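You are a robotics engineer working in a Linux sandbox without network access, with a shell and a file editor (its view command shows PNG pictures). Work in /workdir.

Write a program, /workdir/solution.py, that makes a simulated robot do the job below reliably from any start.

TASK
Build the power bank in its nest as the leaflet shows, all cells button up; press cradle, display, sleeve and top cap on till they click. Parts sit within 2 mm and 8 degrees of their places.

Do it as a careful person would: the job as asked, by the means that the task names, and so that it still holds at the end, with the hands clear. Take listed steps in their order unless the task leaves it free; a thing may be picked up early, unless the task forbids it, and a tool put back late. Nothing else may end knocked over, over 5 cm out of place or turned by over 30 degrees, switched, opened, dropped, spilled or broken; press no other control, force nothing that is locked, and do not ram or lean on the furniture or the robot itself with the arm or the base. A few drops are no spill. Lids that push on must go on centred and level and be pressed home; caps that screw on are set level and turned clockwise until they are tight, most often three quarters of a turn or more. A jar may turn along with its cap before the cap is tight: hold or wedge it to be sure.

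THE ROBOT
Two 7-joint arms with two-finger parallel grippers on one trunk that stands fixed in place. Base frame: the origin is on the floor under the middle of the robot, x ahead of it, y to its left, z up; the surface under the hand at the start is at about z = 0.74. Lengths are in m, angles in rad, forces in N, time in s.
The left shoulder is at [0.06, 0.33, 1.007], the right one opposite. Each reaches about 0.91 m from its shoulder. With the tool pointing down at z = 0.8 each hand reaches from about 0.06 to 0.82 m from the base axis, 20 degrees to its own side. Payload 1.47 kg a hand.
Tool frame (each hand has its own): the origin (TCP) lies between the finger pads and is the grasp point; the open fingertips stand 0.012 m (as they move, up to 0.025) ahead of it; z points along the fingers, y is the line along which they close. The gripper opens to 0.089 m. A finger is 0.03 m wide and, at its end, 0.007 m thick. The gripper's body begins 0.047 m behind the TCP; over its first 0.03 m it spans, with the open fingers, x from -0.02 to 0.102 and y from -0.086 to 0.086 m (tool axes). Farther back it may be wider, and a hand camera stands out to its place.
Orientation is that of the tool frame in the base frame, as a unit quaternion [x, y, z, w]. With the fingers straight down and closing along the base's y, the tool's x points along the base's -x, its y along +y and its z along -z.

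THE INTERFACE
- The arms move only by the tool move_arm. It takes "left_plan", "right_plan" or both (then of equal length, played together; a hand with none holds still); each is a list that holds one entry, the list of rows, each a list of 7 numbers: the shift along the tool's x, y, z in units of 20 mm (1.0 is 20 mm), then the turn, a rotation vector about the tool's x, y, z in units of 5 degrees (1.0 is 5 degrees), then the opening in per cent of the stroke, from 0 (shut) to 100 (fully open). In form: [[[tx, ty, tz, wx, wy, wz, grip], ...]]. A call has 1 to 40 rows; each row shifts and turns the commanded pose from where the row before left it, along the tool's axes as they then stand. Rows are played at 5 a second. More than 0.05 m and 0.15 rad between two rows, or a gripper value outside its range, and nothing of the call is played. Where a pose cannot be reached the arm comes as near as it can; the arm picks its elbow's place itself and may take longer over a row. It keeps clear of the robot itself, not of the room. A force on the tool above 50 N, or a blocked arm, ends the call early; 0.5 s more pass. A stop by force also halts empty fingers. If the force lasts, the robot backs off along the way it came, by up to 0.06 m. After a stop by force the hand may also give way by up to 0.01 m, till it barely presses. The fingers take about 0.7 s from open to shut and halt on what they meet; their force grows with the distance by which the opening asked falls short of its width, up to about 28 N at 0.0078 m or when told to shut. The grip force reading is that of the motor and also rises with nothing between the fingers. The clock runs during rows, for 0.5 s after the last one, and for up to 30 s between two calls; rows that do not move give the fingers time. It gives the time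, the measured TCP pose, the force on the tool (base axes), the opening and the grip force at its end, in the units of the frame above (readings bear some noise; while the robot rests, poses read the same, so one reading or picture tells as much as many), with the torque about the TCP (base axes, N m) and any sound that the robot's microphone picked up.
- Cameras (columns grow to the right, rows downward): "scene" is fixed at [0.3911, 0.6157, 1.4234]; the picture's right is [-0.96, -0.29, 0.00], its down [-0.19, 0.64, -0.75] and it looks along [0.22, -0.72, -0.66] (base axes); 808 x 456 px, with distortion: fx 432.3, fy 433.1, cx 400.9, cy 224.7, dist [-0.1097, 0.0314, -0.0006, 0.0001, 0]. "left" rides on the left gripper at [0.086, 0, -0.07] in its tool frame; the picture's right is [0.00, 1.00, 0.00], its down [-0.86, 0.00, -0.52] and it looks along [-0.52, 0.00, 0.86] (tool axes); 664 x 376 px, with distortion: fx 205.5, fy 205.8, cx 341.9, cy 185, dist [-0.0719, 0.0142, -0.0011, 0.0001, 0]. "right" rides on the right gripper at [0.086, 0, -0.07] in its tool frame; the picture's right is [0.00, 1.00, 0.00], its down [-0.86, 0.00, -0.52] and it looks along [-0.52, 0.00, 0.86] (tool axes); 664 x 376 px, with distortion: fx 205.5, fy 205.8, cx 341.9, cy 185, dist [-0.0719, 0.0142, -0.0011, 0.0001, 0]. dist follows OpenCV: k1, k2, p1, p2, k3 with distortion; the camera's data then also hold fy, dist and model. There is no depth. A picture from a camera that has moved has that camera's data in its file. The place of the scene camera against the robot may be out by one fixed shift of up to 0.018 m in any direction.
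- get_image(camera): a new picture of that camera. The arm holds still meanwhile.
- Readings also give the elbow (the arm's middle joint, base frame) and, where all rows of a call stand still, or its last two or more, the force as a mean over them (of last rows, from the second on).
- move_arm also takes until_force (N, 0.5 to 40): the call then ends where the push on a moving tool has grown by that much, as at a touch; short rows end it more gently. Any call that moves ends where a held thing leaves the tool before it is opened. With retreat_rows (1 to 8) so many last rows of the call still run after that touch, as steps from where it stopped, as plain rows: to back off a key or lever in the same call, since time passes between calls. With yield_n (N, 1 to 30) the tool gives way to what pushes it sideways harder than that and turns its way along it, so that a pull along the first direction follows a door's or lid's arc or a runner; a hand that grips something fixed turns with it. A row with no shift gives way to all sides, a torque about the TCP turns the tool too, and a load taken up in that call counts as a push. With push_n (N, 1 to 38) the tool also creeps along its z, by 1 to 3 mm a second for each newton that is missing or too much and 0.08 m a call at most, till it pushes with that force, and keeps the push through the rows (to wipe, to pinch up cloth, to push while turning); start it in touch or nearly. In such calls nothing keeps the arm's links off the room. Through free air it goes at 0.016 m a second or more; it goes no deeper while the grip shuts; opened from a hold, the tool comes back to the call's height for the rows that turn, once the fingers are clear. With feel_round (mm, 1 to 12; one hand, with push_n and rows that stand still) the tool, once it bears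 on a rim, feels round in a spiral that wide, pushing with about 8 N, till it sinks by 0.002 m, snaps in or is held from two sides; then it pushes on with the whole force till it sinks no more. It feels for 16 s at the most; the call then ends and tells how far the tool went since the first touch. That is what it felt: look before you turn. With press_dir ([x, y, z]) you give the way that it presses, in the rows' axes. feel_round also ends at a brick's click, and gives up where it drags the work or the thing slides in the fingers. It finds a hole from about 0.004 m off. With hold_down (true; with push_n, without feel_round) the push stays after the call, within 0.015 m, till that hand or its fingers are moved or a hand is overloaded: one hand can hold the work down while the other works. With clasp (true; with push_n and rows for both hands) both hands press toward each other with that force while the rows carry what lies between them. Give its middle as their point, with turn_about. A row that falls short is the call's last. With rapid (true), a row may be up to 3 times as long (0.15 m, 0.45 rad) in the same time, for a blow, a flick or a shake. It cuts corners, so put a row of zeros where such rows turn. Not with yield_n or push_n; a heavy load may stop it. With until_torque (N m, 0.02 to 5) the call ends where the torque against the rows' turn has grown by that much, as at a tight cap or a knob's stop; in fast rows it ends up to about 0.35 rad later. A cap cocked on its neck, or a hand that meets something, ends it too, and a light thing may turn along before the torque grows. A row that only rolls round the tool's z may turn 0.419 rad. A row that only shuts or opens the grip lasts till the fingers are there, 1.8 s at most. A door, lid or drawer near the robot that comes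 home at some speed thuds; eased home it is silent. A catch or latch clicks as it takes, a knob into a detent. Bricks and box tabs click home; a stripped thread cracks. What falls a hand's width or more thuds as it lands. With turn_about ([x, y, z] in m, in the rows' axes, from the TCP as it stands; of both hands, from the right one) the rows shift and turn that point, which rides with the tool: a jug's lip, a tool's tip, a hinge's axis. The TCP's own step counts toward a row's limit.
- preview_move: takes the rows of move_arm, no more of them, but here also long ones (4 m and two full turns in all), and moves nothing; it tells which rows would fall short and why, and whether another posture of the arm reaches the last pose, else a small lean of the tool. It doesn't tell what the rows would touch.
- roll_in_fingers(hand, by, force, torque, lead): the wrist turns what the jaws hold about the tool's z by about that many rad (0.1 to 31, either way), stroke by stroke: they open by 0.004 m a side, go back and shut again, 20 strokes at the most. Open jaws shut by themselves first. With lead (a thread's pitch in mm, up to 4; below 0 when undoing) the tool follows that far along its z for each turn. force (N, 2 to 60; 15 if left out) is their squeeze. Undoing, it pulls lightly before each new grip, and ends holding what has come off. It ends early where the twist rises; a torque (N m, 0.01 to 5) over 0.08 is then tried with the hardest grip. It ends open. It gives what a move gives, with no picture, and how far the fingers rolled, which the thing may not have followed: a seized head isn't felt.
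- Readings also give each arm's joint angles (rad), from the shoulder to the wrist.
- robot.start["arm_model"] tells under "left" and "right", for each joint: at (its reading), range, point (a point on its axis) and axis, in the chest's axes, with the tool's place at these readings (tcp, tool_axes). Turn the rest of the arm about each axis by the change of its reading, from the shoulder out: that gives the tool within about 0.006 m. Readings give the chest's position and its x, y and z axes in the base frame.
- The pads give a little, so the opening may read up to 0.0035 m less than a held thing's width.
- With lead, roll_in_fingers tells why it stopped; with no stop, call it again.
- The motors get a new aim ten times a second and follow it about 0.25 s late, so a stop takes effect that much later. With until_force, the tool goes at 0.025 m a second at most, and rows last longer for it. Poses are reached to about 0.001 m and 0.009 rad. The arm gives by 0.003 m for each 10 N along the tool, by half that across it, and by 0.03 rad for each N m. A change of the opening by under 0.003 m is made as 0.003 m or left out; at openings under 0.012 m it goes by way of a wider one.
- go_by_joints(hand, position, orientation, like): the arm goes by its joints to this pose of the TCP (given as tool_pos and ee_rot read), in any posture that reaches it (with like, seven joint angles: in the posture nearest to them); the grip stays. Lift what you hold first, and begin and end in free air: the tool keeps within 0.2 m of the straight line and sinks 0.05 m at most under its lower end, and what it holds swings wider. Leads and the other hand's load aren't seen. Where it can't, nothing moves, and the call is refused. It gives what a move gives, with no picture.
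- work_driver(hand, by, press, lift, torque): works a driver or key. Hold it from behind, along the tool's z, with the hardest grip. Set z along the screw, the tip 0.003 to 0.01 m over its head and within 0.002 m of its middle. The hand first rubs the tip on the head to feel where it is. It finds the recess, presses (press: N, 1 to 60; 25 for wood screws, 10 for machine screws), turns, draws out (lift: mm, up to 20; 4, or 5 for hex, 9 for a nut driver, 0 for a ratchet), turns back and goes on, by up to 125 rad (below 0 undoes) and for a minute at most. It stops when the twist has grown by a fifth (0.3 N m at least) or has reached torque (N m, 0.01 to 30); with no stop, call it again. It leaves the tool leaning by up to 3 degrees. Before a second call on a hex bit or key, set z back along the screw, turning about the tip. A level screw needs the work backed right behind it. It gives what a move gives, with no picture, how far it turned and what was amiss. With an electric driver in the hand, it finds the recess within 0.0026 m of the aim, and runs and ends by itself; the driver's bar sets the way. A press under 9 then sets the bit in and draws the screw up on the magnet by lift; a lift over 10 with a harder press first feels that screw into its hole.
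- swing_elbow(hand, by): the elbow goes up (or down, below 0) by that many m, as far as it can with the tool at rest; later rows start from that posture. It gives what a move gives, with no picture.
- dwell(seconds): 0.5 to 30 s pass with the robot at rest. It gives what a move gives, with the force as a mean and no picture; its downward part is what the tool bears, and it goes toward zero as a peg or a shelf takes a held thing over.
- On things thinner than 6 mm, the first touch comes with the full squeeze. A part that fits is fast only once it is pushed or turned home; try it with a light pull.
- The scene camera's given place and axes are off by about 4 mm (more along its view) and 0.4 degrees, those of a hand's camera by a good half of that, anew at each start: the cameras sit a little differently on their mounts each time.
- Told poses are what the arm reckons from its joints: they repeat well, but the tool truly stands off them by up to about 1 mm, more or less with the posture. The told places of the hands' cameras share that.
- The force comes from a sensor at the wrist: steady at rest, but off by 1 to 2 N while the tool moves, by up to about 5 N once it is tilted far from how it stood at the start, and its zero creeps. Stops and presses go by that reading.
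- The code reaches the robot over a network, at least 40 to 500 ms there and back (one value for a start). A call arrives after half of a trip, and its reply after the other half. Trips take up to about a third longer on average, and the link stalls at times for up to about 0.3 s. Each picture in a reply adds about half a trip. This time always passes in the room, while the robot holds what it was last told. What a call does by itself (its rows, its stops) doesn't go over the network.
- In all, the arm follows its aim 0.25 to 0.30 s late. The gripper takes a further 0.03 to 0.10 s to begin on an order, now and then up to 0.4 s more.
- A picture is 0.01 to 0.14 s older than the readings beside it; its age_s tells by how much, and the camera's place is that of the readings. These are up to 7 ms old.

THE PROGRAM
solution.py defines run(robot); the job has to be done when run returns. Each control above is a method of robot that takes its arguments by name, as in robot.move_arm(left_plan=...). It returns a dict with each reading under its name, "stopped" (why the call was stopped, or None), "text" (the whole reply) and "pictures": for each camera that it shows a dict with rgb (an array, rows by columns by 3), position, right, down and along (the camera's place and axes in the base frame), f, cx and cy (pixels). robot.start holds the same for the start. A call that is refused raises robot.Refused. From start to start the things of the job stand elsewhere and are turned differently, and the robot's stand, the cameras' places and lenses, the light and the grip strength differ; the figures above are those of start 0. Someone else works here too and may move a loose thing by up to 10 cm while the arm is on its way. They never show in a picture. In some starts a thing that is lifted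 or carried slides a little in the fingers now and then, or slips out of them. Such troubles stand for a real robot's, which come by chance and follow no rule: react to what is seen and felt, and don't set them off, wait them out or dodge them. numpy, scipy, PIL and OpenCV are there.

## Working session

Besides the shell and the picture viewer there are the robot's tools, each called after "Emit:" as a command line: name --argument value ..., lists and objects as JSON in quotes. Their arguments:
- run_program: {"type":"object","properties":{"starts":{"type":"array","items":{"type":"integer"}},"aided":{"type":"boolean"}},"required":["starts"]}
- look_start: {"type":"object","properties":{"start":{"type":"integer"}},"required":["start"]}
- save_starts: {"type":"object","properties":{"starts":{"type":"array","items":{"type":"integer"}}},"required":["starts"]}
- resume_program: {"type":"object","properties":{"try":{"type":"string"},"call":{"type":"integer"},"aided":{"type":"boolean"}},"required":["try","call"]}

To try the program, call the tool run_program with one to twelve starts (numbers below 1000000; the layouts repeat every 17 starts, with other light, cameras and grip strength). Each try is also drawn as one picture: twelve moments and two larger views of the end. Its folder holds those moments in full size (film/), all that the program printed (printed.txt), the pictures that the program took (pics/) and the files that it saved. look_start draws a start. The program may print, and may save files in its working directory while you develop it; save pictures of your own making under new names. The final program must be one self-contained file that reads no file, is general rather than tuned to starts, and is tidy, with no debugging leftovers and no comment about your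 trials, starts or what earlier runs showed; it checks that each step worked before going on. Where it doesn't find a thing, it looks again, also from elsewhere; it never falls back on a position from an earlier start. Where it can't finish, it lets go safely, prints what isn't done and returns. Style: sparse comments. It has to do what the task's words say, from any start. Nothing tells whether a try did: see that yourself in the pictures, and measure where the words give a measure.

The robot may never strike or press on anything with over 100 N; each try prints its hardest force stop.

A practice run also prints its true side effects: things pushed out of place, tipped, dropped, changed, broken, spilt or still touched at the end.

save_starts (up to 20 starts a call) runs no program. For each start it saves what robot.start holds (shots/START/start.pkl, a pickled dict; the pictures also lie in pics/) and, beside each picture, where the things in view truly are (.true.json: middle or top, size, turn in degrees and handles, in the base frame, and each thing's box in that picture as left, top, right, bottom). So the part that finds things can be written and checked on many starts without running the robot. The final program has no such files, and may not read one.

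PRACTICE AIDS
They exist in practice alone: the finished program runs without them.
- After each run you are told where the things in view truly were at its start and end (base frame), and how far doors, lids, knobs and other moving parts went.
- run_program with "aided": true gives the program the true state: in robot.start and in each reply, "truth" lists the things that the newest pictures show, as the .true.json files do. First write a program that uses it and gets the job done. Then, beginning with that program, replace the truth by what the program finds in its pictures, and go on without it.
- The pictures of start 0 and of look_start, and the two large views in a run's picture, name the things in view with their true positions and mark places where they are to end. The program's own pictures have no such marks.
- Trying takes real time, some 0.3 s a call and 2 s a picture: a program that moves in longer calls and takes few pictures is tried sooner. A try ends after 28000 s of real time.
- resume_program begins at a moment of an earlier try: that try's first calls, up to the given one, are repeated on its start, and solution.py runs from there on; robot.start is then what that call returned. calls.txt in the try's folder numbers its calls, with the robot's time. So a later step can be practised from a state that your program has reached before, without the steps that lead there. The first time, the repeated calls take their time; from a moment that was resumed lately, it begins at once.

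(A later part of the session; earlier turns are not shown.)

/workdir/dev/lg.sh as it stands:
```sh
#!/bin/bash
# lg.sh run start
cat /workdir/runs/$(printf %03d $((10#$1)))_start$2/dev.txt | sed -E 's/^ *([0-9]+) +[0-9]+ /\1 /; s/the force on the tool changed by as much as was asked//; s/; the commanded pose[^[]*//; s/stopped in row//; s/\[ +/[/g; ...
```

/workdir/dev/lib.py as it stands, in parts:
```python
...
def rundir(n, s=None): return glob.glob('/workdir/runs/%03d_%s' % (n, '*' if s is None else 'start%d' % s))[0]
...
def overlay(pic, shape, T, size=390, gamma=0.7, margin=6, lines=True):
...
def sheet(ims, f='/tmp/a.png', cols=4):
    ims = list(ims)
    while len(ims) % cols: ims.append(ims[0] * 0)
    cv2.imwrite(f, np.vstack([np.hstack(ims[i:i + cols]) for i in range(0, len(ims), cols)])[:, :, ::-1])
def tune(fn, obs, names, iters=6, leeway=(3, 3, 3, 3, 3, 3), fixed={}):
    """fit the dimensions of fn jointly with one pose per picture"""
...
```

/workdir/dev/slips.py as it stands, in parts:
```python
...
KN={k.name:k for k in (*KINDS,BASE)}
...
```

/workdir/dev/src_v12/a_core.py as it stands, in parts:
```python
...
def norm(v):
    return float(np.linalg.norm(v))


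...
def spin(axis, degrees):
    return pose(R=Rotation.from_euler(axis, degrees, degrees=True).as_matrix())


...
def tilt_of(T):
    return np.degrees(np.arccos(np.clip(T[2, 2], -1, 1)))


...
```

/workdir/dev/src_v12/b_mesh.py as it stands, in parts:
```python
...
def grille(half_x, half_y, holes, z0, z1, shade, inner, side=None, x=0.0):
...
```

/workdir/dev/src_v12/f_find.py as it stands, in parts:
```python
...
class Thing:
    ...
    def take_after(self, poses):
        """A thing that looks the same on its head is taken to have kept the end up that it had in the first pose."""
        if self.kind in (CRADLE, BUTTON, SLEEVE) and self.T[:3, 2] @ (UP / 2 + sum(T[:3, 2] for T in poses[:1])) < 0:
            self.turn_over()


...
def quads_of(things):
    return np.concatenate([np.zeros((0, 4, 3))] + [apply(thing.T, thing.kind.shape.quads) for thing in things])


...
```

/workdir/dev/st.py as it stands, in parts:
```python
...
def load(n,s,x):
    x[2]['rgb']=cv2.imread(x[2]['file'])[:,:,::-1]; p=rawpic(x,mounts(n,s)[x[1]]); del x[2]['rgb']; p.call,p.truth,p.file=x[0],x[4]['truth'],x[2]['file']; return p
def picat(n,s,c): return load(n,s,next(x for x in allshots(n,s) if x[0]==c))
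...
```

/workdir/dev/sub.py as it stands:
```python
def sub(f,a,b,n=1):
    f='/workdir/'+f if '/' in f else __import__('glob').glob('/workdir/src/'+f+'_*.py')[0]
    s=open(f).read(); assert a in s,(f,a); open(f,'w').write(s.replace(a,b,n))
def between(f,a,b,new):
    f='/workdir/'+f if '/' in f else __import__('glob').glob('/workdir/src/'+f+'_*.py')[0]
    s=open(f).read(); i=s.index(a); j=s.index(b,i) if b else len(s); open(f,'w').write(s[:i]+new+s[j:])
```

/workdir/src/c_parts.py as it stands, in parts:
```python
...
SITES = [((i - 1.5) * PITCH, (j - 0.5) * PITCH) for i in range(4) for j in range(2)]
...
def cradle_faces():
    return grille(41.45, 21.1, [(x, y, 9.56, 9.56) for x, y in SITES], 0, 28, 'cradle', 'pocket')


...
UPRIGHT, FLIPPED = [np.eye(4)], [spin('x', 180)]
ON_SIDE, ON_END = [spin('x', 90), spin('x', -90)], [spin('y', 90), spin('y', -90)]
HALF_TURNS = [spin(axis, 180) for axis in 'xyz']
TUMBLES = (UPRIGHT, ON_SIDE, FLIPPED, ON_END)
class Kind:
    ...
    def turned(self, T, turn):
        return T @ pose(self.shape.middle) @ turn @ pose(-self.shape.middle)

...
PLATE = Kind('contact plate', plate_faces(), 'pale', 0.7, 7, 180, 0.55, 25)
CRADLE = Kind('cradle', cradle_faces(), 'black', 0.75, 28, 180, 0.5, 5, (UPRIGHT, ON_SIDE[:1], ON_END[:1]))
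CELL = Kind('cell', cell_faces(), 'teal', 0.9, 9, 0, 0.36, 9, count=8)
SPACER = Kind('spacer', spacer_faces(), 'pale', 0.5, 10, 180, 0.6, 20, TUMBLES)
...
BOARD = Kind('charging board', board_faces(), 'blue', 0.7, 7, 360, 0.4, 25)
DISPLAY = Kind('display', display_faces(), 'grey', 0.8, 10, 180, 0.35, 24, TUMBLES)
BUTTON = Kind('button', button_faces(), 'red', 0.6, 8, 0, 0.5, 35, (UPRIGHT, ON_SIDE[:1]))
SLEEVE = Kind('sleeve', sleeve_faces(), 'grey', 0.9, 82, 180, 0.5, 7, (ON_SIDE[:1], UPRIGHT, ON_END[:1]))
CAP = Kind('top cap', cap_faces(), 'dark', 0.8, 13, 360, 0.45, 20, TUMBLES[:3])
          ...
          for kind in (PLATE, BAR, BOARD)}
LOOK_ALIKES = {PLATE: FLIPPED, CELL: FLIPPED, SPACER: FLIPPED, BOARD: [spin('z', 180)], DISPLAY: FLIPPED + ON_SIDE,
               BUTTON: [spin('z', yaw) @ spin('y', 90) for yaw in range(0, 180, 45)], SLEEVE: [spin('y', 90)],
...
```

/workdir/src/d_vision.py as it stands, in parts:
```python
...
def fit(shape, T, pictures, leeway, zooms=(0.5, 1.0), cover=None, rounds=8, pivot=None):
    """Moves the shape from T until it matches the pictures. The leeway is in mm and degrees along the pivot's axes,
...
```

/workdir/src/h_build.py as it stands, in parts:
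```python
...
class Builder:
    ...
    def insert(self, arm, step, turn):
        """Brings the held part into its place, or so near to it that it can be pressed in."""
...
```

View /tmp/a.png

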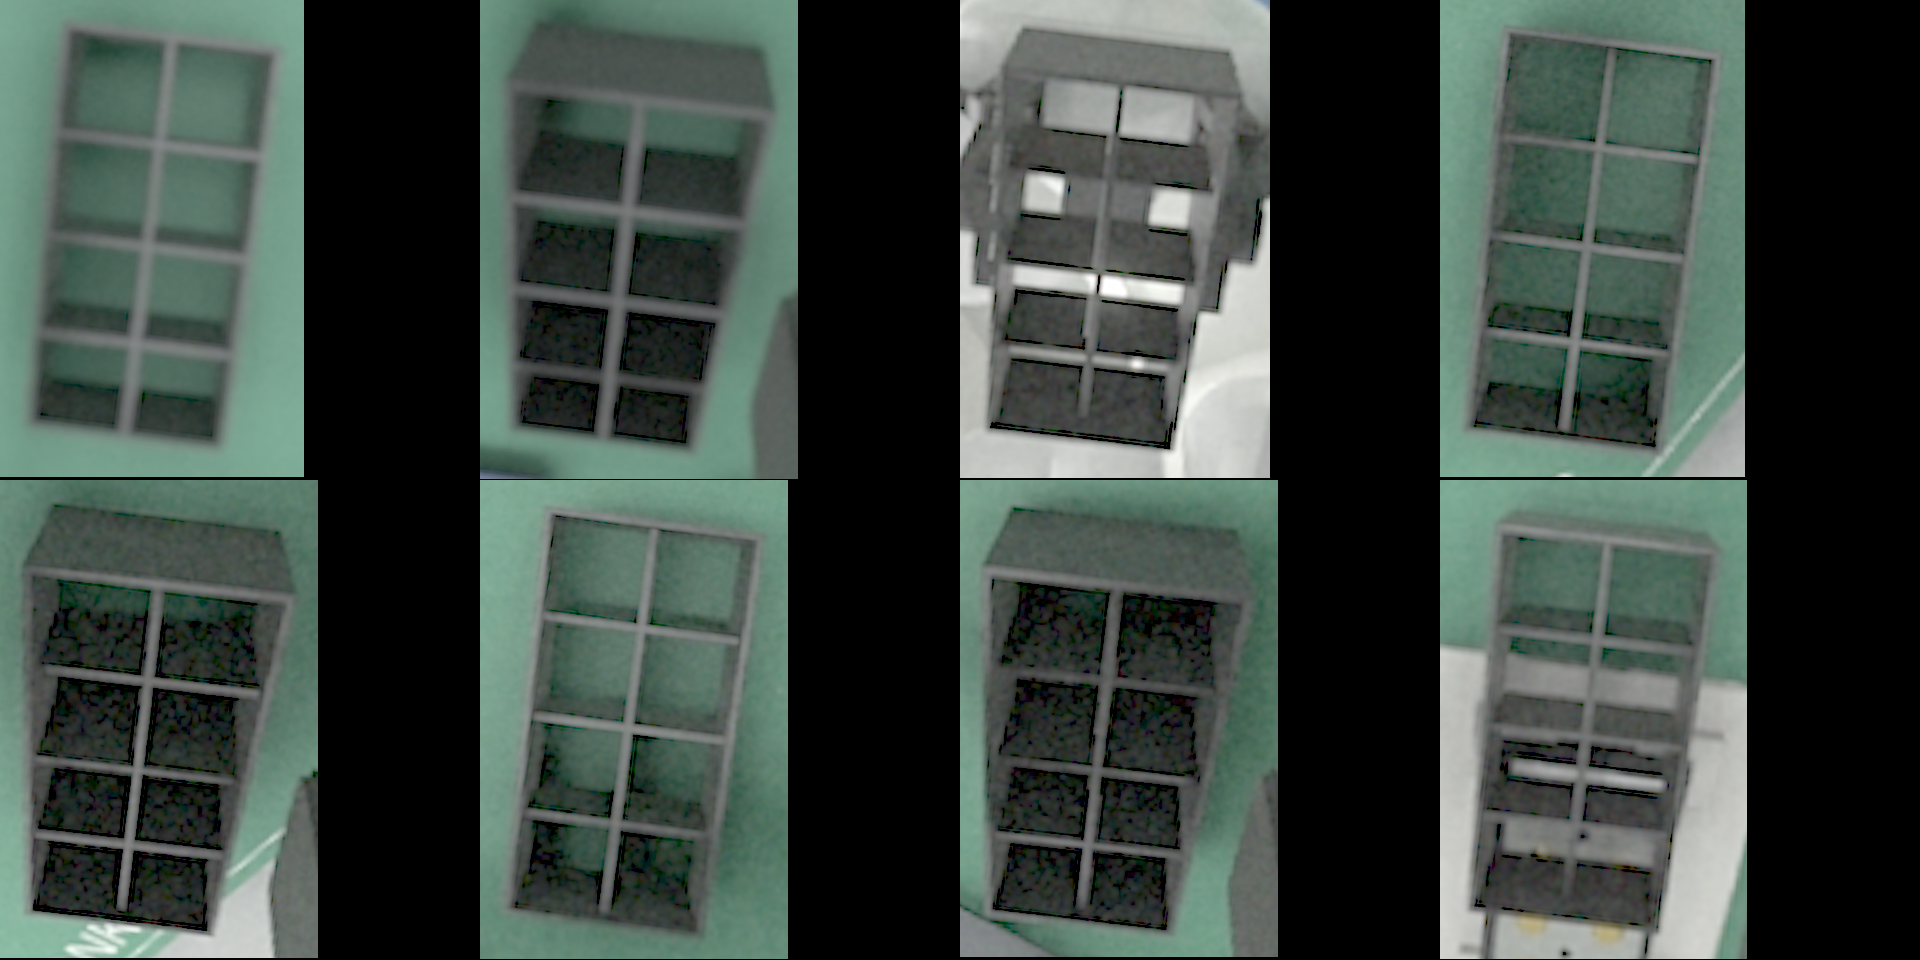

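```bash
cd /workdir; cat src/b_mesh.py; cat src/d_vision.py
```

```text
# ---------------------------------------------------------------- shapes
# A face is (four corners in mm, anticlockwise from outside, name of its shade).

def flat(x0, x1, y0, y1, z, shade):
    (x0, x1), (y0, y1) = sorted((x0, x1)), sorted((y0, y1))
    return [([(x0, y0, z), (x1, y0, z), (x1, y1, z), (x0, y1, z)], shade)]


def walls(outline, z0, z1, shade, facets=4):
    faces = []
    for a, b in zip(outline, outline[1:] + outline[:1]):
        facing = int(np.round(np.arctan2(b[1] - a[1], b[0] - a[0]) / (2 * np.pi) * facets + 1e-3)) % facets
        faces.append(([(*a, z0), (*b, z0), (*b, z1), (*a, z1)], f'{shade}:{facing}'))
    return faces


def lid(outline, z, shade):
    n = len(outline)
    return [([(*outline[k], z) for k in (i, i + 1, n - 2 - i, n - 1 - i)], shade) for i in range(n // 2 - 1)]


def band(outer, z0, inner, z1, shade):
    return [([(*outer[i - 1], z0), (*outer[i], z0), (*inner[i], z1), (*inner[i - 1], z1)], shade)
            for i in range(len(outer))]


def oblong(x, y, half_x, half_y):
    return [(x - half_x, y - half_y), (x + half_x, y - half_y), (x + half_x, y + half_y), (x - half_x, y + half_y)]


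def bevelled(x0, x1, half, cut):
    near = [(x0, cut - half), (x0 + cut, -half), (x1 - cut, -half), (x1, cut - half)]
    return near + [(x, -y) for x, y in near[::-1]]


def circle(x, y, radius, n=16):
    radius = radius * (1 + (np.pi / n) ** 2 / 3)
    return [(x + radius * np.cos(a), y + radius * np.sin(a)) for a in np.arange(n) * 2 * np.pi / n]


def prism(outline, z0, z1, shade, side=None, facets=4):
    return (lid(outline, z1, shade) + walls(outline, z0, z1, side or shade, facets)
            + lid(outline[::-1], z0, (side or shade) + ':under'))


def block(x0, x1, y0, y1, z0, z1, shade, side=None):
    return prism(oblong((x0 + x1) / 2, (y0 + y1) / 2, abs(x1 - x0) / 2, abs(y1 - y0) / 2), z0, z1, shade, side)


def pierced(half_x, half_y, holes, z, shade):
    """A level face with oblong holes (x, y, half_x, half_y)."""
    cuts = sorted({-half_x, half_x, *(round(h[0] + s * h[2], 3) for h in holes for s in (-1, 1))})
    faces = []
    for x0, x1 in zip(cuts, cuts[1:]):
        ends = sorted([-half_y, half_y] + [h[1] + s * h[3] for h in holes for s in (-1, 1)
                                           if abs((x0 + x1) / 2 - h[0]) < h[2]])
        for y0, y1 in zip(ends[::2], ends[1::2]):
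            faces += flat(x0, x1, y0, y1, z, shade)
    return faces


def grille(half_x, half_y, holes, z0, z1, shade, inner, side=None, x=0.0):
    faces = pierced(half_x, half_y, holes, z1, shade)
    faces += [(corners[::-1], name) for corners, name in pierced(half_x, half_y, holes, z0, shade + ':under')]
    faces += walls(oblong(0, 0, half_x, half_y), z0, z1, side or shade)
    for hole in holes:
        faces += walls(oblong(*hole)[::-1], z0, z1, inner)
    return moved(faces, x=x)


def moved(faces, x=0.0, y=0.0, z=0.0):
    return [(np.add(corners, (x, y, z)), shade) for corners, shade in faces]


class Shape:
    def __init__(self, faces):
        self.faces = faces
        self.shades = sorted({shade for _, shade in faces})
        self.quads = np.array([corners for corners, _ in faces], float) * MM
        self.group = np.array([self.shades.index(shade) for _, shade in faces])
        self.low, self.high = self.quads.min((0, 1)), self.quads.max((0, 1))
        self.middle = (self.low + self.high) / 2
        self.corners = np.array(list(itertools.product(*zip(self.low, self.high))))


# ---------------------------------------------------------------- matching shapes to pictures

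GAMMA = 2.2
FINE = 3  # rendered samples along a pixel's side
VIVID = (2 * np.eye(3) - 1 / 3).astype(np.float32)  # hue counts twice as much as brightness


def blur(image, sigma):
    return cv2.GaussianBlur(image, (0, 0), sigma).reshape(image.shape)


def grow(mask, pixels):
    return cv2.dilate(mask.astype(np.uint8), cv2.getStructuringElement(cv2.MORPH_ELLIPSE, (2 * pixels + 1,) * 2)) > 0


def rasterize(quads, focal, cx, cy, width, height):
    """Index of the nearest quad (or -1) and its inverse depth per pixel; quads are in the camera's frame."""
    normal = np.cross(quads[:, 2] - quads[:, 0], quads[:, 3] - quads[:, 1])
    offset = (normal * quads[:, 0]).sum(1)
    shown = np.flatnonzero((offset < -1e-13) & (quads[:, :, 2].min(1) > 0.01))
    quads, plane = quads[shown], normal[shown] / offset[shown, None]
    u = quads[..., 0] / quads[..., 2] * focal + cx
    v = quads[..., 1] / quads[..., 2] * focal + cy
    top = np.ceil(v.min(1)).clip(0, height).astype(int)
    count = np.ceil(v.max(1)).clip(0, height).astype(int) - top
    face = np.repeat(np.arange(len(shown)), count)
    row = np.arange(count.sum()) + np.repeat(top - np.cumsum(count) + count, count)
    u0, v0, u1, v1 = u[face], v[face], np.roll(u, 1, 1)[face], np.roll(v, 1, 1)[face]
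    cut = (v0 <= row[:, None]) != (v1 <= row[:, None])
    x = u0 + (row[:, None] - v0) * (u1 - u0) / np.where(cut, v1 - v0, 1)
    left = np.ceil(np.where(cut, x, np.inf).min(1).clip(0, width)).astype(int)
    length = (np.ceil(np.where(cut, x, -np.inf).max(1).clip(0, width)).astype(int) - left).clip(0)
    plane = plane[face] * 2.0 ** 30
    slope = (plane[:, 0] / focal).astype(np.int64) << 16
    first = (plane[:, 0] * (left - cx) / focal + plane[:, 1] * (row - cy) / focal + plane[:, 2]).astype(np.int64)
    start = np.cumsum(length) - length
    run = np.arange(length.sum())
    keys = np.repeat((first << 16) + shown[face] + 1 - slope * start, length) + np.repeat(slope, length) * run
    nearest = np.zeros(width * height, np.int64)
    np.maximum.at(nearest, run + np.repeat(row * width + left - start, length), keys)
    nearest = nearest.reshape(height, width)
    return (nearest & 0xFFFF).astype(np.int32) - 1, nearest.astype(np.float32) * 2.0 ** -46


def hand_quads(tool, opening):
    return apply(tool, Shape(finger_faces(opening) + linkage_faces(opening)).quads)


class Picture:
    """A hand camera's picture; `frame` is the camera's pose and `hand` the gripper's faces in the room."""

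    def __init__(self, data, tool, mount, opening):
        self.light = 255 * (np.asarray(data['rgb'], np.float32) / 255) ** GAMMA
        self.focal = np.array([data['f'], data.get('fy', data['f'])])
        self.centre = np.array([data['cx'], data['cy']]) - 0.5
        self.dist = data.get('dist', np.zeros(5))
        self.tool, self.frame, self.opening = tool, tool @ mount, opening
        self.hand = hand_quads(tool, opening)

    def pixels(self, rays):
        depth = np.maximum(rays[..., 2], 1e-6)
        x, y = rays[..., 0] / depth, rays[..., 1] / depth
        k1, k2, p1, p2, k3 = self.dist
        r2 = np.minimum(x * x + y * y, 20)
        gain = 1 + r2 * (k1 + r2 * (k2 + r2 * k3))
        bent = np.stack([x * gain + 2 * p1 * x * y + p2 * (r2 + 2 * x * x),
                         y * gain + 2 * p2 * x * y + p1 * (r2 + 2 * y * y)], -1)
        return np.where(r2[..., None] < 20, bent * self.focal + self.centre, -9).astype(np.float32)

    def sample(self, rays, image):
        """Colours along these rays of the camera's frame, and which of them lie in the picture."""
        pixels = self.pixels(rays)
        inside = cv2.remap(np.ones(image.shape[:2], np.uint8), pixels, None, cv2.INTER_NEAREST) > 0
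        return cv2.remap(image, pixels, None, cv2.INTER_CUBIC, borderMode=cv2.BORDER_REPLICATE), inside


class Window:
    """An undistorted cut-out of a picture around a shape."""

    def __init__(self, picture, shape, T, zoom=1.0, margin=10, cover=None):
        corners = apply(inv(picture.frame) @ T, shape.corners)
        ahead = unit(corners.mean(0))
        across = unit(np.cross([0.12, 1, 0], ahead))
        self.turn = pose(R=np.array([across, np.cross(ahead, across), ahead]).T)
        self.picture = picture
        self.focal = picture.focal[0] * zoom / max(ahead[2], 0.6)
        corners = corners @ self.turn[:3, :3]
        spots = (corners[:, :2] / np.maximum(corners[:, 2:], 0.01)).clip(-1.2, 1.2) * self.focal
        self.cx, self.cy = margin - spots.min(0)
        self.width, self.height = (np.ptp(spots, axis=0) + 2 * margin + 1).astype(int)
        x, y = np.meshgrid(np.arange(self.width) - self.cx, np.arange(self.height) - self.cy)
        rays = np.dstack([x, y, np.full(x.shape, self.focal)]) @ self.turn[:3, :3].T
        source = picture.light if zoom >= 1 else blur(picture.light, 0.55 * np.sqrt(zoom ** -2 - 1))
        self.image, self.valid = picture.sample(rays, source)
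        self.view = inv(picture.frame @ self.turn)
        self.cover = self.draw(picture.hand if cover is None else np.concatenate([picture.hand, cover]), 1)[1]

    def draw(self, quads, fine):
        return rasterize(apply(self.view, quads), self.focal * fine, (self.cx + 0.5) * fine - 0.5,
                         (self.cy + 0.5) * fine - 0.5, self.width * fine, self.height * fine)

    def render(self, shape, T):
        """Shade of each fine sample (the last is the background), its inverse depth, and the pixels in plain view."""
        index, near = self.draw(apply(T, shape.quads), FINE)
        body = near[FINE // 2::FINE, FINE // 2::FINE]
        body = np.where(body > 0, body, cv2.dilate(np.ascontiguousarray(body), np.ones((13, 13))))
        hidden = self.cover > body * (1 + 1.5 * MM * body)
        return np.r_[shape.group, len(shape.shades)].astype(np.int32)[index], near, self.valid & ~grow(hidden, 2)

    def coverage(self, shade, n):
        cell = (np.arange(self.height * FINE) // FINE)[:, None] * self.width + np.arange(self.width * FINE) // FINE
        share = np.bincount((cell * n + shade).ravel(), minlength=self.width * self.height * n)
        return share.reshape(self.height, self.width, n).astype(np.float32) / FINE ** 2

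    def sensitivity(self, shade, near, paint, M):
        """Change of the rendered colours with each of the six motions of the shape at M."""
        size = self.width * self.height
        change = np.zeros((6, 3, size), np.float32)
        for axis, (dy, dx) in enumerate(((0, 1), (1, 0))):
            y, x = np.nonzero(shade[:shade.shape[0] - dy, :shade.shape[1] - dx] != shade[dy:, dx:])
            keep = np.maximum(shade[y, x], shade[y + dy, x + dx]) < len(paint)
            y, x = y[keep], x[keep]
            row, column = y // FINE, x // FINE
            jump = (paint[shade[y, x], row, column] - paint[shade[y + dy, x + dx], row, column]) / FINE
            close = np.maximum(near[y, x], near[y + dy, x + dx])
            ray = np.c_[(x / FINE - self.cx) / self.focal, (y / FINE - self.cy) / self.focal, np.ones(len(x))]
            pull = (np.eye(3)[axis] - np.outer(ray[:, axis], UP)) * (self.focal * close)[:, None] @ M[:3, :3]
            flow = np.c_[pull, np.cross(apply(inv(M), ray / close[:, None]), pull)]
            for i, c in itertools.product(range(6), range(3)):
                change[i, c] += np.bincount(row * self.width + column, flow[:, i] * jump[:, c], size)
        return np.ascontiguousarray(change.reshape(18, self.height, self.width).transpose(1, 2, 0))

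    def compare(self, shape, T, sheen=True):
        """Paints the shape at T in the colours that suit best; tells how well that fits and how to move it."""
        n = len(shape.shades)
        shade, near, clear = self.render(shape, T)
        share = self.coverage(shade, n + 1)
        body = share[..., n] < 0.5
        used = clear & grow(body, 5)
        area = share[clear][:, :n].sum(0)
        if (body & clear).sum() < 10:
            return None
        image = self.image @ VIVID
        present = np.flatnonzero(share[..., :n].any((0, 1)))
        soft = blur(np.ascontiguousarray(share[..., np.r_[present, n]]), 0.6)
        paint = np.zeros((n + 1, self.height, self.width, 3), np.float32)
        around = (clear & ~grow(body, 2)).astype(np.float32)[..., None] + 1e-4
        paint[n] = blur(image * around, 2.0) / blur(around, 2.0)
        goal = image - soft[..., -1:] * paint[n]
        for k in np.flatnonzero(area[present] > 150) if sheen else ():
            inside = clear & ~grow(share[..., present[k]] < 0.99, 1)
            if inside.sum() > 60:
                gate = inside.astype(np.float32)[..., None]
                paint[present[k]] = blur((image - image[inside].mean(0)) * gate, 4.0) / (blur(gate, 4.0) + 0.02)
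                goal -= soft[..., k:k + 1] * paint[present[k]]
        gate = used.astype(np.float32)[..., None]
        balance = 0.85 * blur(gate, 0.6) / (blur(gate, 2.5) + 1e-4)
        gain = ((blur(self.image.mean(2), 1.5)[used, None].clip(0) + 1.5) / 255) ** (1 / GAMMA - 1) / GAMMA

        def edges(layers):
            layers = layers * gate
            return (blur(layers, 0.6) - balance * blur(layers, 2.5))[used] * gain

        basis, goal = edges(soft[..., :-1]), edges(goal)
        weight, misfit = np.ones((len(goal), 1), np.float32), np.zeros(used.shape, np.float32)
        for _ in range(2):
            gram = basis.T @ (basis * weight) + 0.002 * np.eye(len(present))
            tints = np.linalg.solve(gram, basis.T @ (goal * weight) + 0.002 * image[body & clear].mean(0))
            residual = goal - basis @ tints.astype(np.float32)
            misfit[used] = (residual ** 2).sum(1)
            local = blur(misfit, 2.0)[used]
            weight = (1 / (1 + local / (6 * np.median(local) + 18)))[:, None].astype(np.float32)
        paint[present] += tints[:, None, None].astype(np.float32)
        change = edges(blur(self.sensitivity(shade, near, paint, self.view @ T), 0.6)).reshape(-1, 6, 3)
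        gram = basis.T @ (basis * weight) + 0.002 * np.eye(len(present))
        hessian, gradient = np.zeros((6, 6)), np.zeros(6)
        for c in range(3):
            part = change[..., c] - basis @ np.linalg.solve(gram, basis.T @ (change[..., c] * weight))
            hessian += part.T @ (part * weight)
            gradient += (part * weight).T @ residual[:, c]
        variance = 100 * ((weight * residual ** 2).sum() / weight.sum() + 1)
        colours = np.zeros((n, 3))
        colours[present] = 255 * ((tints @ inv(VIVID)).clip(0) / 255) ** (1 / GAMMA)
        plain = (edges(image - image[used].mean(0)) ** 2).sum(1)
        rim = (clear & body & grow(~body, 1))[used]
        inner = (clear & ~grow(~body, 1)).astype(np.float32)[..., None] + 1e-4
        step = np.linalg.norm((blur(image * inner, 1.2) / blur(inner, 1.2) - paint[n])[used] * gain, axis=1)
        return dict(outline=step[rim], beside=self.image[used & ~grow(body, 1)], colours=colours, area=area,
                    hessian=hessian / variance, gradient=gradient / variance,
                    left=np.sqrt(misfit[used] + 4).sum(), whole=np.sqrt(plain + 4).sum())


class Match:
    """A shape's pose in some pictures, with the share of their edges that it explains."""

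    def __init__(self, shape, T, results):
        self.shape, self.T, self.results = shape, T, results
        self.score = 1 - sum(r['left'] for r in results) / sum(r['whole'] for r in results) if results else 0.0
        self.contrast = np.percentile(np.concatenate([[0]] + [r['outline'] for r in results]), 20)
        # Only a cell's button end is grey, only the display's face has digits, and only the plate's top has brass pads.
        self.reversed = (self.greyness('ring') < 0.72 or self.greyness('foot') > 0.75
                         or np.mean(self.colour('digit') - self.colour('screen')) < 2.5
                         or self.warmth('pad') - self.warmth('plate') < 0.025 and self.colour('plate').min() < 245)
        self.score -= 0.08 * self.reversed
        # The button is red all over, and nothing else is.
        if results and shape is BUTTON.shape:
            flank, beside = self.colour('button:0'), np.concatenate([r['beside'] for r in results])
            spill = (beside[:, 0] > 3 * beside[:, 1:].max(1) + 0.5).sum() / sum(r['area'].sum() for r in results)
            self.score -= 0.15 * (flank[0] < 0.85 * flank.max()) + min(spill, 0.2)

    def colour(self, shade):
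        picked = np.array([name == shade for name in self.shape.shades])
        area = sum(r['area'][picked].sum() for r in self.results)
        total = sum((r['area'][picked] @ r['colours'][picked] for r in self.results), np.zeros(3))
        return total / (area if area > 60 else np.nan)

    def greyness(self, shade):
        return self.colour(shade).min() / (self.colour(shade).max() + 1)

    def warmth(self, shade):
        return self.colour(shade) @ (1, 0, -1) / (self.colour(shade).max() + 1)


def best_of(matches):
    return max(matches, key=lambda match: match.score)


def fit(shape, T, pictures, leeway, zooms=(0.5, 1.0), cover=None, rounds=8, pivot=None):
    """Moves the shape from T until it matches the pictures. The leeway is in mm and degrees along the pivot's axes,
    or else along the room's axes at the shape's middle."""
    M = inv(pose(apply(T, shape.middle)) if pivot is None else pivot) @ T
    lever = np.block([[M[:3, :3], np.cross(M[:3, 3], M[:3, :3].T).T], [np.zeros((3, 3)), M[:3, :3]]])
    lever /= (np.maximum(leeway, 1e-3) * UNITS)[:, None]
    stiffness, start, results = lever.T @ lever, T, []
    reach = norm(shape.high - shape.low) / 2
    for zoom in zooms:
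        windows = [Window(picture, shape, T, zoom, cover=cover) for picture in pictures]
        before = np.zeros(6)
        for _ in range(rounds):
            results = [r for r in (window.compare(shape, T, zoom >= 1) for window in windows) if r]
            if not results:
                break
            away = inv(start) @ T
            hessian = sum(r['hessian'] for r in results) + stiffness
            step = np.linalg.solve(hessian, sum(r['gradient'] for r in results)
                                   - stiffness @ np.r_[away[:3, 3], rotvec(away)])
            same_way = step @ hessian @ before > 0.5 * np.sqrt((step @ hessian @ step) * (before @ hessian @ before))
            T, before = T @ twist(step * (1.8 if same_way else 1.0)), step
            if norm(step[:3]) + reach * norm(step[3:]) < 0.04 * MM / zoom ** 3:
                break
    return Match(shape, T, results)
```

```bash
cd /workdir; cat > /tmp/c2.py <<'E'
import sys; sys.path.insert(0,'/workdir/dev')
from st import *
def obs(n,s):
    f=open(rundir(n,s)+'/obs.pkl','rb'); o=[]
    while True:
        try: o.append(pickle.load(f))
        except EOFError: return o
def cr(h=3.5,ix=40.16,iy=19.76,p=9.56,hx=41.45,hy=21.1):
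    return grille(hx,hy,[(x,y,p,p) for x,y in SITES],h,28,'cradle','pocket')+grille(hx,hy,[(0,0,ix,iy)],0,h,'cradle','pocket')
ob=[]
for s in (138,139,140):
    O=obs(56,s); seen=set()
    for o in O:
        if o['kind']=='cradle' and o['who'] in('recognise','pick') and o['call'] not in seen and tilt_of(o['T'])<1.5:
            try: p=picat(56,s,o['call'])
            except StopIteration: continue
            t=[t for t in p.truth if 'cradle' in t['name']]
            if t and t[0]['tilt']>175:
                seen.add(o['call']); ob.append((p,CRADLE.turned(o['T'],spin('x',180)))); print(s,o['call'],o['who'],round(o['score'],2))
ob=ob[:14]
sh,ob=tune(cr,ob,['h','ix','iy','p'],iters=6,leeway=(3,3,.5,1,1,3))
sheet([overlay(p,sh,T,size=480,gamma=.45) for p,T,_ in ob[:8]])
E
python3 /tmp/c2.py
```

```text
138 227 recognise 0.59
138 229 pick 0.59
138 315 recognise 0.52
138 317 pick 0.49
138 519 recognise 0.52
138 521 pick 0.46
138 607 recognise 0.53
138 609 pick 0.49
138 695 recognise 0.52
138 697 pick 0.49
139 230 recognise 0.56
139 232 pick 0.49
139 294 recognise 0.7
139 296 pick 0.66
139 379 recognise 0.6
139 381 pick 0.61
139 463 recognise 0.62
139 465 pick 0.33
139 505 recognise 0.48
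139 507 pick 0.4
139 593 recognise 0.53
139 595 pick 0.5
139 658 recognise 0.71
139 660 pick 0.68
140 258 recognise 0.61
140 260 pick 0.56
140 466 recognise 0.58
140 468 pick 0.64
140 551 recognise 0.59
140 553 pick 0.65
140 636 recognise 0.58
140 638 pick 0.66
140 721 recognise 0.58
140 723 pick 0.64
cr score [0.65 0.7  0.59 0.57 0.59 0.58 0.6  0.56 0.59 0.55 0.61 0.62 0.69 0.69] last step 0.01 
   h=4.24(0.01), ix=40.22(0.00), iy=19.74(0.00), p=9.55(0.00)
```

```bash
cd /workdir; cp -r src dev/src_v13; cat dev/sub.py; python3 - <<'E'
import sys; sys.path.insert(0,'/workdir/dev')
from sub import *
sub('c',"""    return grille(41.45, 21.1, [(x, y, 9.56, 9.56) for x, y in SITES], 0, 28, 'cradle', 'pocket')
""","""    return (grille(41.45, 21.1, [(x, y, 9.56, 9.56) for x, y in SITES], 4.24, 28, 'cradle', 'pocket')
            + grille(41.45, 21.1, [(0, 0, 40.16, 19.76)], 0, 4.24, 'cradle', 'pocket'))
""")
E
cat > /tmp/c3.py <<'E'
import sys; sys.path.insert(0,'/workdir/dev')
from st import *
from multiprocessing import Pool
def obs(n,s):
    f=open(rundir(n,s)+'/obs.pkl','rb'); o=[]
    while True:
        try: o.append(pickle.load(f))
        except EOFError: return o
def job(a):
    n,s=a; out=[]; seen=set()
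    try: O=obs(n,s)
    except Exception: return out
    for o in O:
        if o['kind']=='cradle' and o['who'] in('recognise','pick') and o['call'] not in seen and tilt_of(o['T'])<1.5:
            try: p=picat(n,s,o['call'])
            except Exception: continue
            t=[t for t in p.truth if 'cradle' in t['name']]
            seen.add(o['call'])
            if len(seen)>8: break
            cover=quads_of([Thing(KN[k],T) for k,T in o['others'] if k in KN and norm(T[:3,3]-o['T'][:3,3])<.16])
            m=[fit(CRADLE.shape,T,[p],(4,4,.2,0,0,5),cover=cover).score for T in (o['T'],CRADLE.turned(o['T'],spin('x',180)))]
            out.append('%d %d %d %s tilt %s  up %.3f flip %.3f  d %+.3f'%(n,s,o['call'],o['who'],t[0]['tilt'] if t else '?',m[0],m[1],m[0]-m[1]))
    return out
import re
jobs=[tuple(map(int,re.findall(r'\d+',os.path.basename(d)))) for d in sorted(glob.glob('/workdir/runs/056_*')+glob.glob('/workdir/runs/046_*')+glob.glob('/workdir/runs/04[0-5]_*'))]
with Pool(4) as P:
    R=[l for r in P.map(job,jobs) for l in r]
print('\n'.join(l for l in R if l.startswith('56')))
for who in ('recognise','pick'):
    d=np.array([float(l.split()[-1]) for l in R if not l.startswith('56') and who in l]); print(who,len(d),np.sort(d)[:8],np.median(d))
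E
nproc; time python3 /tmp/c3.py
```

```text
def sub(f,a,b,n=1):
    f='/workdir/'+f if '/' in f else __import__('glob').glob('/workdir/src/'+f+'_*.py')[0]
    s=open(f).read(); assert a in s,(f,a); open(f,'w').write(s.replace(a,b,n))
def between(f,a,b,new):
    f='/workdir/'+f if '/' in f else __import__('glob').glob('/workdir/src/'+f+'_*.py')[0]
    s=open(f).read(); i=s.index(a); j=s.index(b,i) if b else len(s); open(f,'w').write(s[:i]+new+s[j:])
2
56 138 160 recognise tilt 0  up 0.666 flip 0.627  d +0.040
56 138 162 pick tilt 0  up 0.637 flip 0.509  d +0.128
56 138 227 recognise tilt 180  up 0.586 flip 0.652  d -0.067
56 138 229 pick tilt 180  up 0.588 flip 0.698  d -0.110
56 138 315 recognise tilt 180  up 0.517 flip 0.588  d -0.072
56 138 317 pick tilt 180  up 0.499 flip 0.571  d -0.073
56 138 519 recognise tilt 180  up 0.515 flip 0.588  d -0.073
56 138 521 pick tilt 180  up 0.468 flip 0.565  d -0.096
56 139 164 recognise tilt 0  up 0.642 flip 0.619  d +0.023
56 139 166 pick tilt 0  up 0.422 flip 0.321  d +0.101
56 139 230 recognise tilt 180  up 0.567 flip 0.603  d -0.036
56 139 232 pick tilt 180  up 0.489 flip 0.570  d -0.081
56 139 294 recognise tilt 180  up 0.632 flip 0.673  d -0.041
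56 139 296 pick tilt 180  up 0.689 flip 0.681  d +0.007
56 139 379 recognise tilt 180  up 0.600 flip 0.664  d -0.063
56 139 381 pick tilt 180  up 0.605 flip 0.660  d -0.054
56 140 191 recognise tilt 0  up 0.647 flip 0.611  d +0.036
56 140 193 pick tilt 0  up 0.644 flip 0.585  d +0.060
56 140 258 recognise tilt 180  up 0.600 flip 0.661  d -0.061
56 140 260 pick tilt 180  up 0.549 flip 0.608  d -0.059
56 140 466 recognise tilt 180  up 0.569 flip 0.638  d -0.069
56 140 468 pick tilt 180  up 0.638 flip 0.671  d -0.034
56 140 551 recognise tilt 180  up 0.581 flip 0.657  d -0.077
56 140 553 pick tilt 180  up 0.654 flip 0.689  d -0.035
recognise 14 [0.016 0.043 0.045 0.045 0.048 0.052 0.059 0.062] 0.0605
pick 14 [-0.002  0.001  0.027  0.051  0.082  0.098  0.102  0.113] 0.1075
real	0m7.841s
user	0m10.686s
sys	0m0.362s
```

```bash
cd /workdir; python3 - <<'E'
import sys; sys.path.insert(0,'/workdir/dev')
from sub import *
sub('c',"0.5, 5, (UPRIGHT, ON_SIDE[:1], ON_END[:1]))","0.5, 5, TUMBLES)")
between('c',"LOOK_ALIKES = ","KINDS = ","""LOOK_ALIKES = {PLATE: FLIPPED, CRADLE: FLIPPED, CELL: FLIPPED, SPACER: FLIPPED, BOARD: [spin('z', 180)],
               DISPLAY: FLIPPED + ON_SIDE, BUTTON: [spin('z', yaw) @ spin('y', 90) for yaw in range(0, 180, 45)],
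               SLEEVE: [spin('y', 90)], CAP: HALF_TURNS}
""")
sub('f',"(CRADLE, BUTTON, SLEEVE)","(BUTTON, SLEEVE)")
E
W=135 dev/lg.sh 56 137 | head -120; tail -5 runs/056_start137/printed.txt
```

```text
1 elbow [39.82 -11.57 -13.18 121.98 -2.81 69.33 -152.18] 
2 elbow [61.99 -13.41 -44.81 121.98 -10.08 67.9 -158.31] 
36 nest right [569.81 15.44 745.84] -90.01
44 nest left [570.19 14.88 746.32] -90.0
44 == STEP 0 contact plate cpu 23
44 TESTFLIP plan contact plate 180 2 11.099242298013634
47 sight contact plate 0.78 [0.7 0.48 -0.05 0. 0. -0.15] [494.49 145.71 755.55] 0.0 1
49 last look 0.78 [-0.44 -0.36 -0.02 -0.06 0.25 0.01]
52 gripped 38.4 [0.05 0.16 0.16] [0.5 0.3 0.1]
57 in hand contact plate [0.55 0.53 0.53 0.5 0.5 0.47 0.14 0.12] [0.1 -0.03 -0.03 -0.21 0.28 -0.03]
61 offered 0.49 [0.29 -0.06 -1.3 -0.15 -0.57 0.42] [-1.2 -0.2 0.1]
63 offered 0.58 [0.19 -0.52 0.44 -1.21 -0.09 -0.25] [-1.2 0. 0.4]
65 gripped 38.4 [-0.16 -0.14 0.02] [-1.3 -0.4 -0.2]
65 taken True [-1.3 -0.4 -0.2]
67 received 0.6 [-0.38 0.16 0.31 -0.07 0.88 0.15]
72 >>> heard: thud
72 TROUBLE the contact plate slipped out of the fingers
104 HUNT contact plate True 0.71 [416.62 74.19 741.89] 175 [416.58 74.14 743.48] 175.2
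104 == STEP 0 contact plate cpu 47
104 grasp right STAGE 8.9 [0. 16. -13.] 5 79
104 grasp left STAGE 0.2 [-0. 0. 22.23] 0 38
111 sight contact plate 0.78 [0.04 -0.32 -0.09 0.68 -0.73 -0.04] [416.9 74.03 743.6] 174.4 2
113 last look 0.64 [-0.32 -0.03 -0.05 -0.49 0.36 -0.3]
116 gripped 71.3 [0.97 0.52 -3.55] [-1.9 -3.6 8.2]
117 TROUBLE the contact plate was missed
150 HUNT contact plate True 0.75 [418.09 78.3 742.32] 176 [417.84 78.13 743.4] 175.0
150 == STEP 0 contact plate cpu 71
150 grasp right STAGE 9.7 [0. 16. -13.] 5 79
150 grasp left STAGE 0.2 [-0. 0. 22.23] 0 38
157 sight contact plate 0.75 [0.06 0.31 -0.16 0.65 -0.18 0.06] [417.53 78.15 743.53] 174.3 2
159 last look 0.7 [-0.32 -0.41 -0.03 0.17 -0.29 -0.33]
162 gripped 71.5 [-1.31 -0.22 -2.54] [-1.8 -1.2 8.8]
163 TROUBLE the contact plate was missed
196 HUNT contact plate True 0.75 [416.29 69.42 742.21] 176 [415.96 69.4 743.5] 175.5
196 == STEP 0 contact plate cpu 103
196 grasp right STAGE 8.5 [0. 12. -13.] 5 79
196 grasp left STAGE 0.2 [-0. 0. 22.23] 0 38
203 sight contact plate 0.78 [0.34 -0.31 0.23 1.46 -1.1 0.25] [416.24 69.01 743.3] 173.8 2
205 last look 0.64 [-0.37 -0.08 -0.16 -0.57 0.37 -0.38]
210 gripped 70.8 [0.74 -1.03 -4.09] [-2.2 -2.6 9.1]
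211 TROUBLE the contact plate was missed
244 HUNT contact plate True 0.71 [418.41 74.28 742.27] 175 [418.09 74.24 743.52] 175.4
244 == STEP 0 contact plate cpu 126
244 grasp right STAGE 10.8 [-0. -16. -13.] 5 79
244 grasp left STAGE 0.2 [-0. 0. 22.23] 0 38
251 sight contact plate 0.76 [-0.08 -0.03 0.12 -1.6 0.12 0.09] [418.1 74.16 743.4] 173.8 2
253 last look 0.71 [0.51 -0.25 -0.02 0.27 0.2 -0.3]
256 gripped 71.3 [-0.45 1.97 -4.19] [-2.5 -1.6 8.9]
257 TROUBLE the contact plate was missed
290 HUNT contact plate True 0.75 [418.65 80.82 741.8] 175 [418.63 80.66 743.61] 175.2
290 == STEP 0 contact plate cpu 147
290 grasp right STAGE 16.9 [0. 16. -13.] 5 79
290 grasp left STAGE 0.2 [-0. 0. 22.23] 0 38
297 sight contact plate 0.79 [-0.06 -0.41 0.13 1.27 -0.82 0.14] [419.1 80.65 743.52] 173.7 2
299 last look 0.65 [-0.24 -0.24 -0.01 -0.42 0.24 -0.46]
302 gripped 70.4 [1.03 -2.11 -4.27] [-1.2 -1.5 9.8]
303 TROUBLE the contact plate was missed
338 HUNT contact plate False 0.06 [208.2 -323.92 759.56] 140 [202.4 -348.63 741.6] 180.0
376 HUNT contact plate True 0.76 [419.37 88.1 742.62] 174 [419.6 88.25 743.24] 174.9
376 == STEP 0 contact plate cpu 181
376 grasp right STAGE 17.7 [0. 16. -13.] 5 79
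376 grasp left STAGE 0.2 [-0. 0. 22.23] 0 38
383 sight contact plate 0.76 [0.36 0.12 0.1 1.89 -0.46 0.11] [419.48 87.92 743.13] 173.0 2
385 last look 0.71 [-0.64 -0.69 -0.13 -0.37 -0.21 -0.2]
387 gripped 71.3 [-0.1 0.93 -4.79] [0.4 0.6 2.3]
388 TROUBLE the contact plate was missed
421 HUNT contact plate True 0.75 [420.25 95.43 741.97] 175 [420.21 95.22 743.38] 175.4
421 == STEP 0 contact plate cpu 200
421 grasp right STAGE 17.0 [0. 16. -13.] 5 79
421 grasp left STAGE 0.2 [-0. 0. 22.23] 0 38
428 sight contact plate 0.76 [0.13 -0.24 0.21 0.89 -1.83 0.33] [420.48 95.1 743.2] 174.0 2
430 last look 0.63 [-0.05 -0.03 -0.01 0.28 0.56 -0.05]
432 gripped 70.8 [1.58 -0.51 -4.41] [-0.9 -2.4 8.2]
433 TROUBLE the contact plate was missed
440 END cpu 203
the contact plate was missed; looking again
the contact plate was missed; looking again
the contact plate was missed; looking again
the contact plate was missed; looking again
not done: contact plate, cradle, cell, cell, cell, cell, cell, cell, cell, cell, spacer, contact bar, contact bar, charging board, display, button, sleeve, top cap
```

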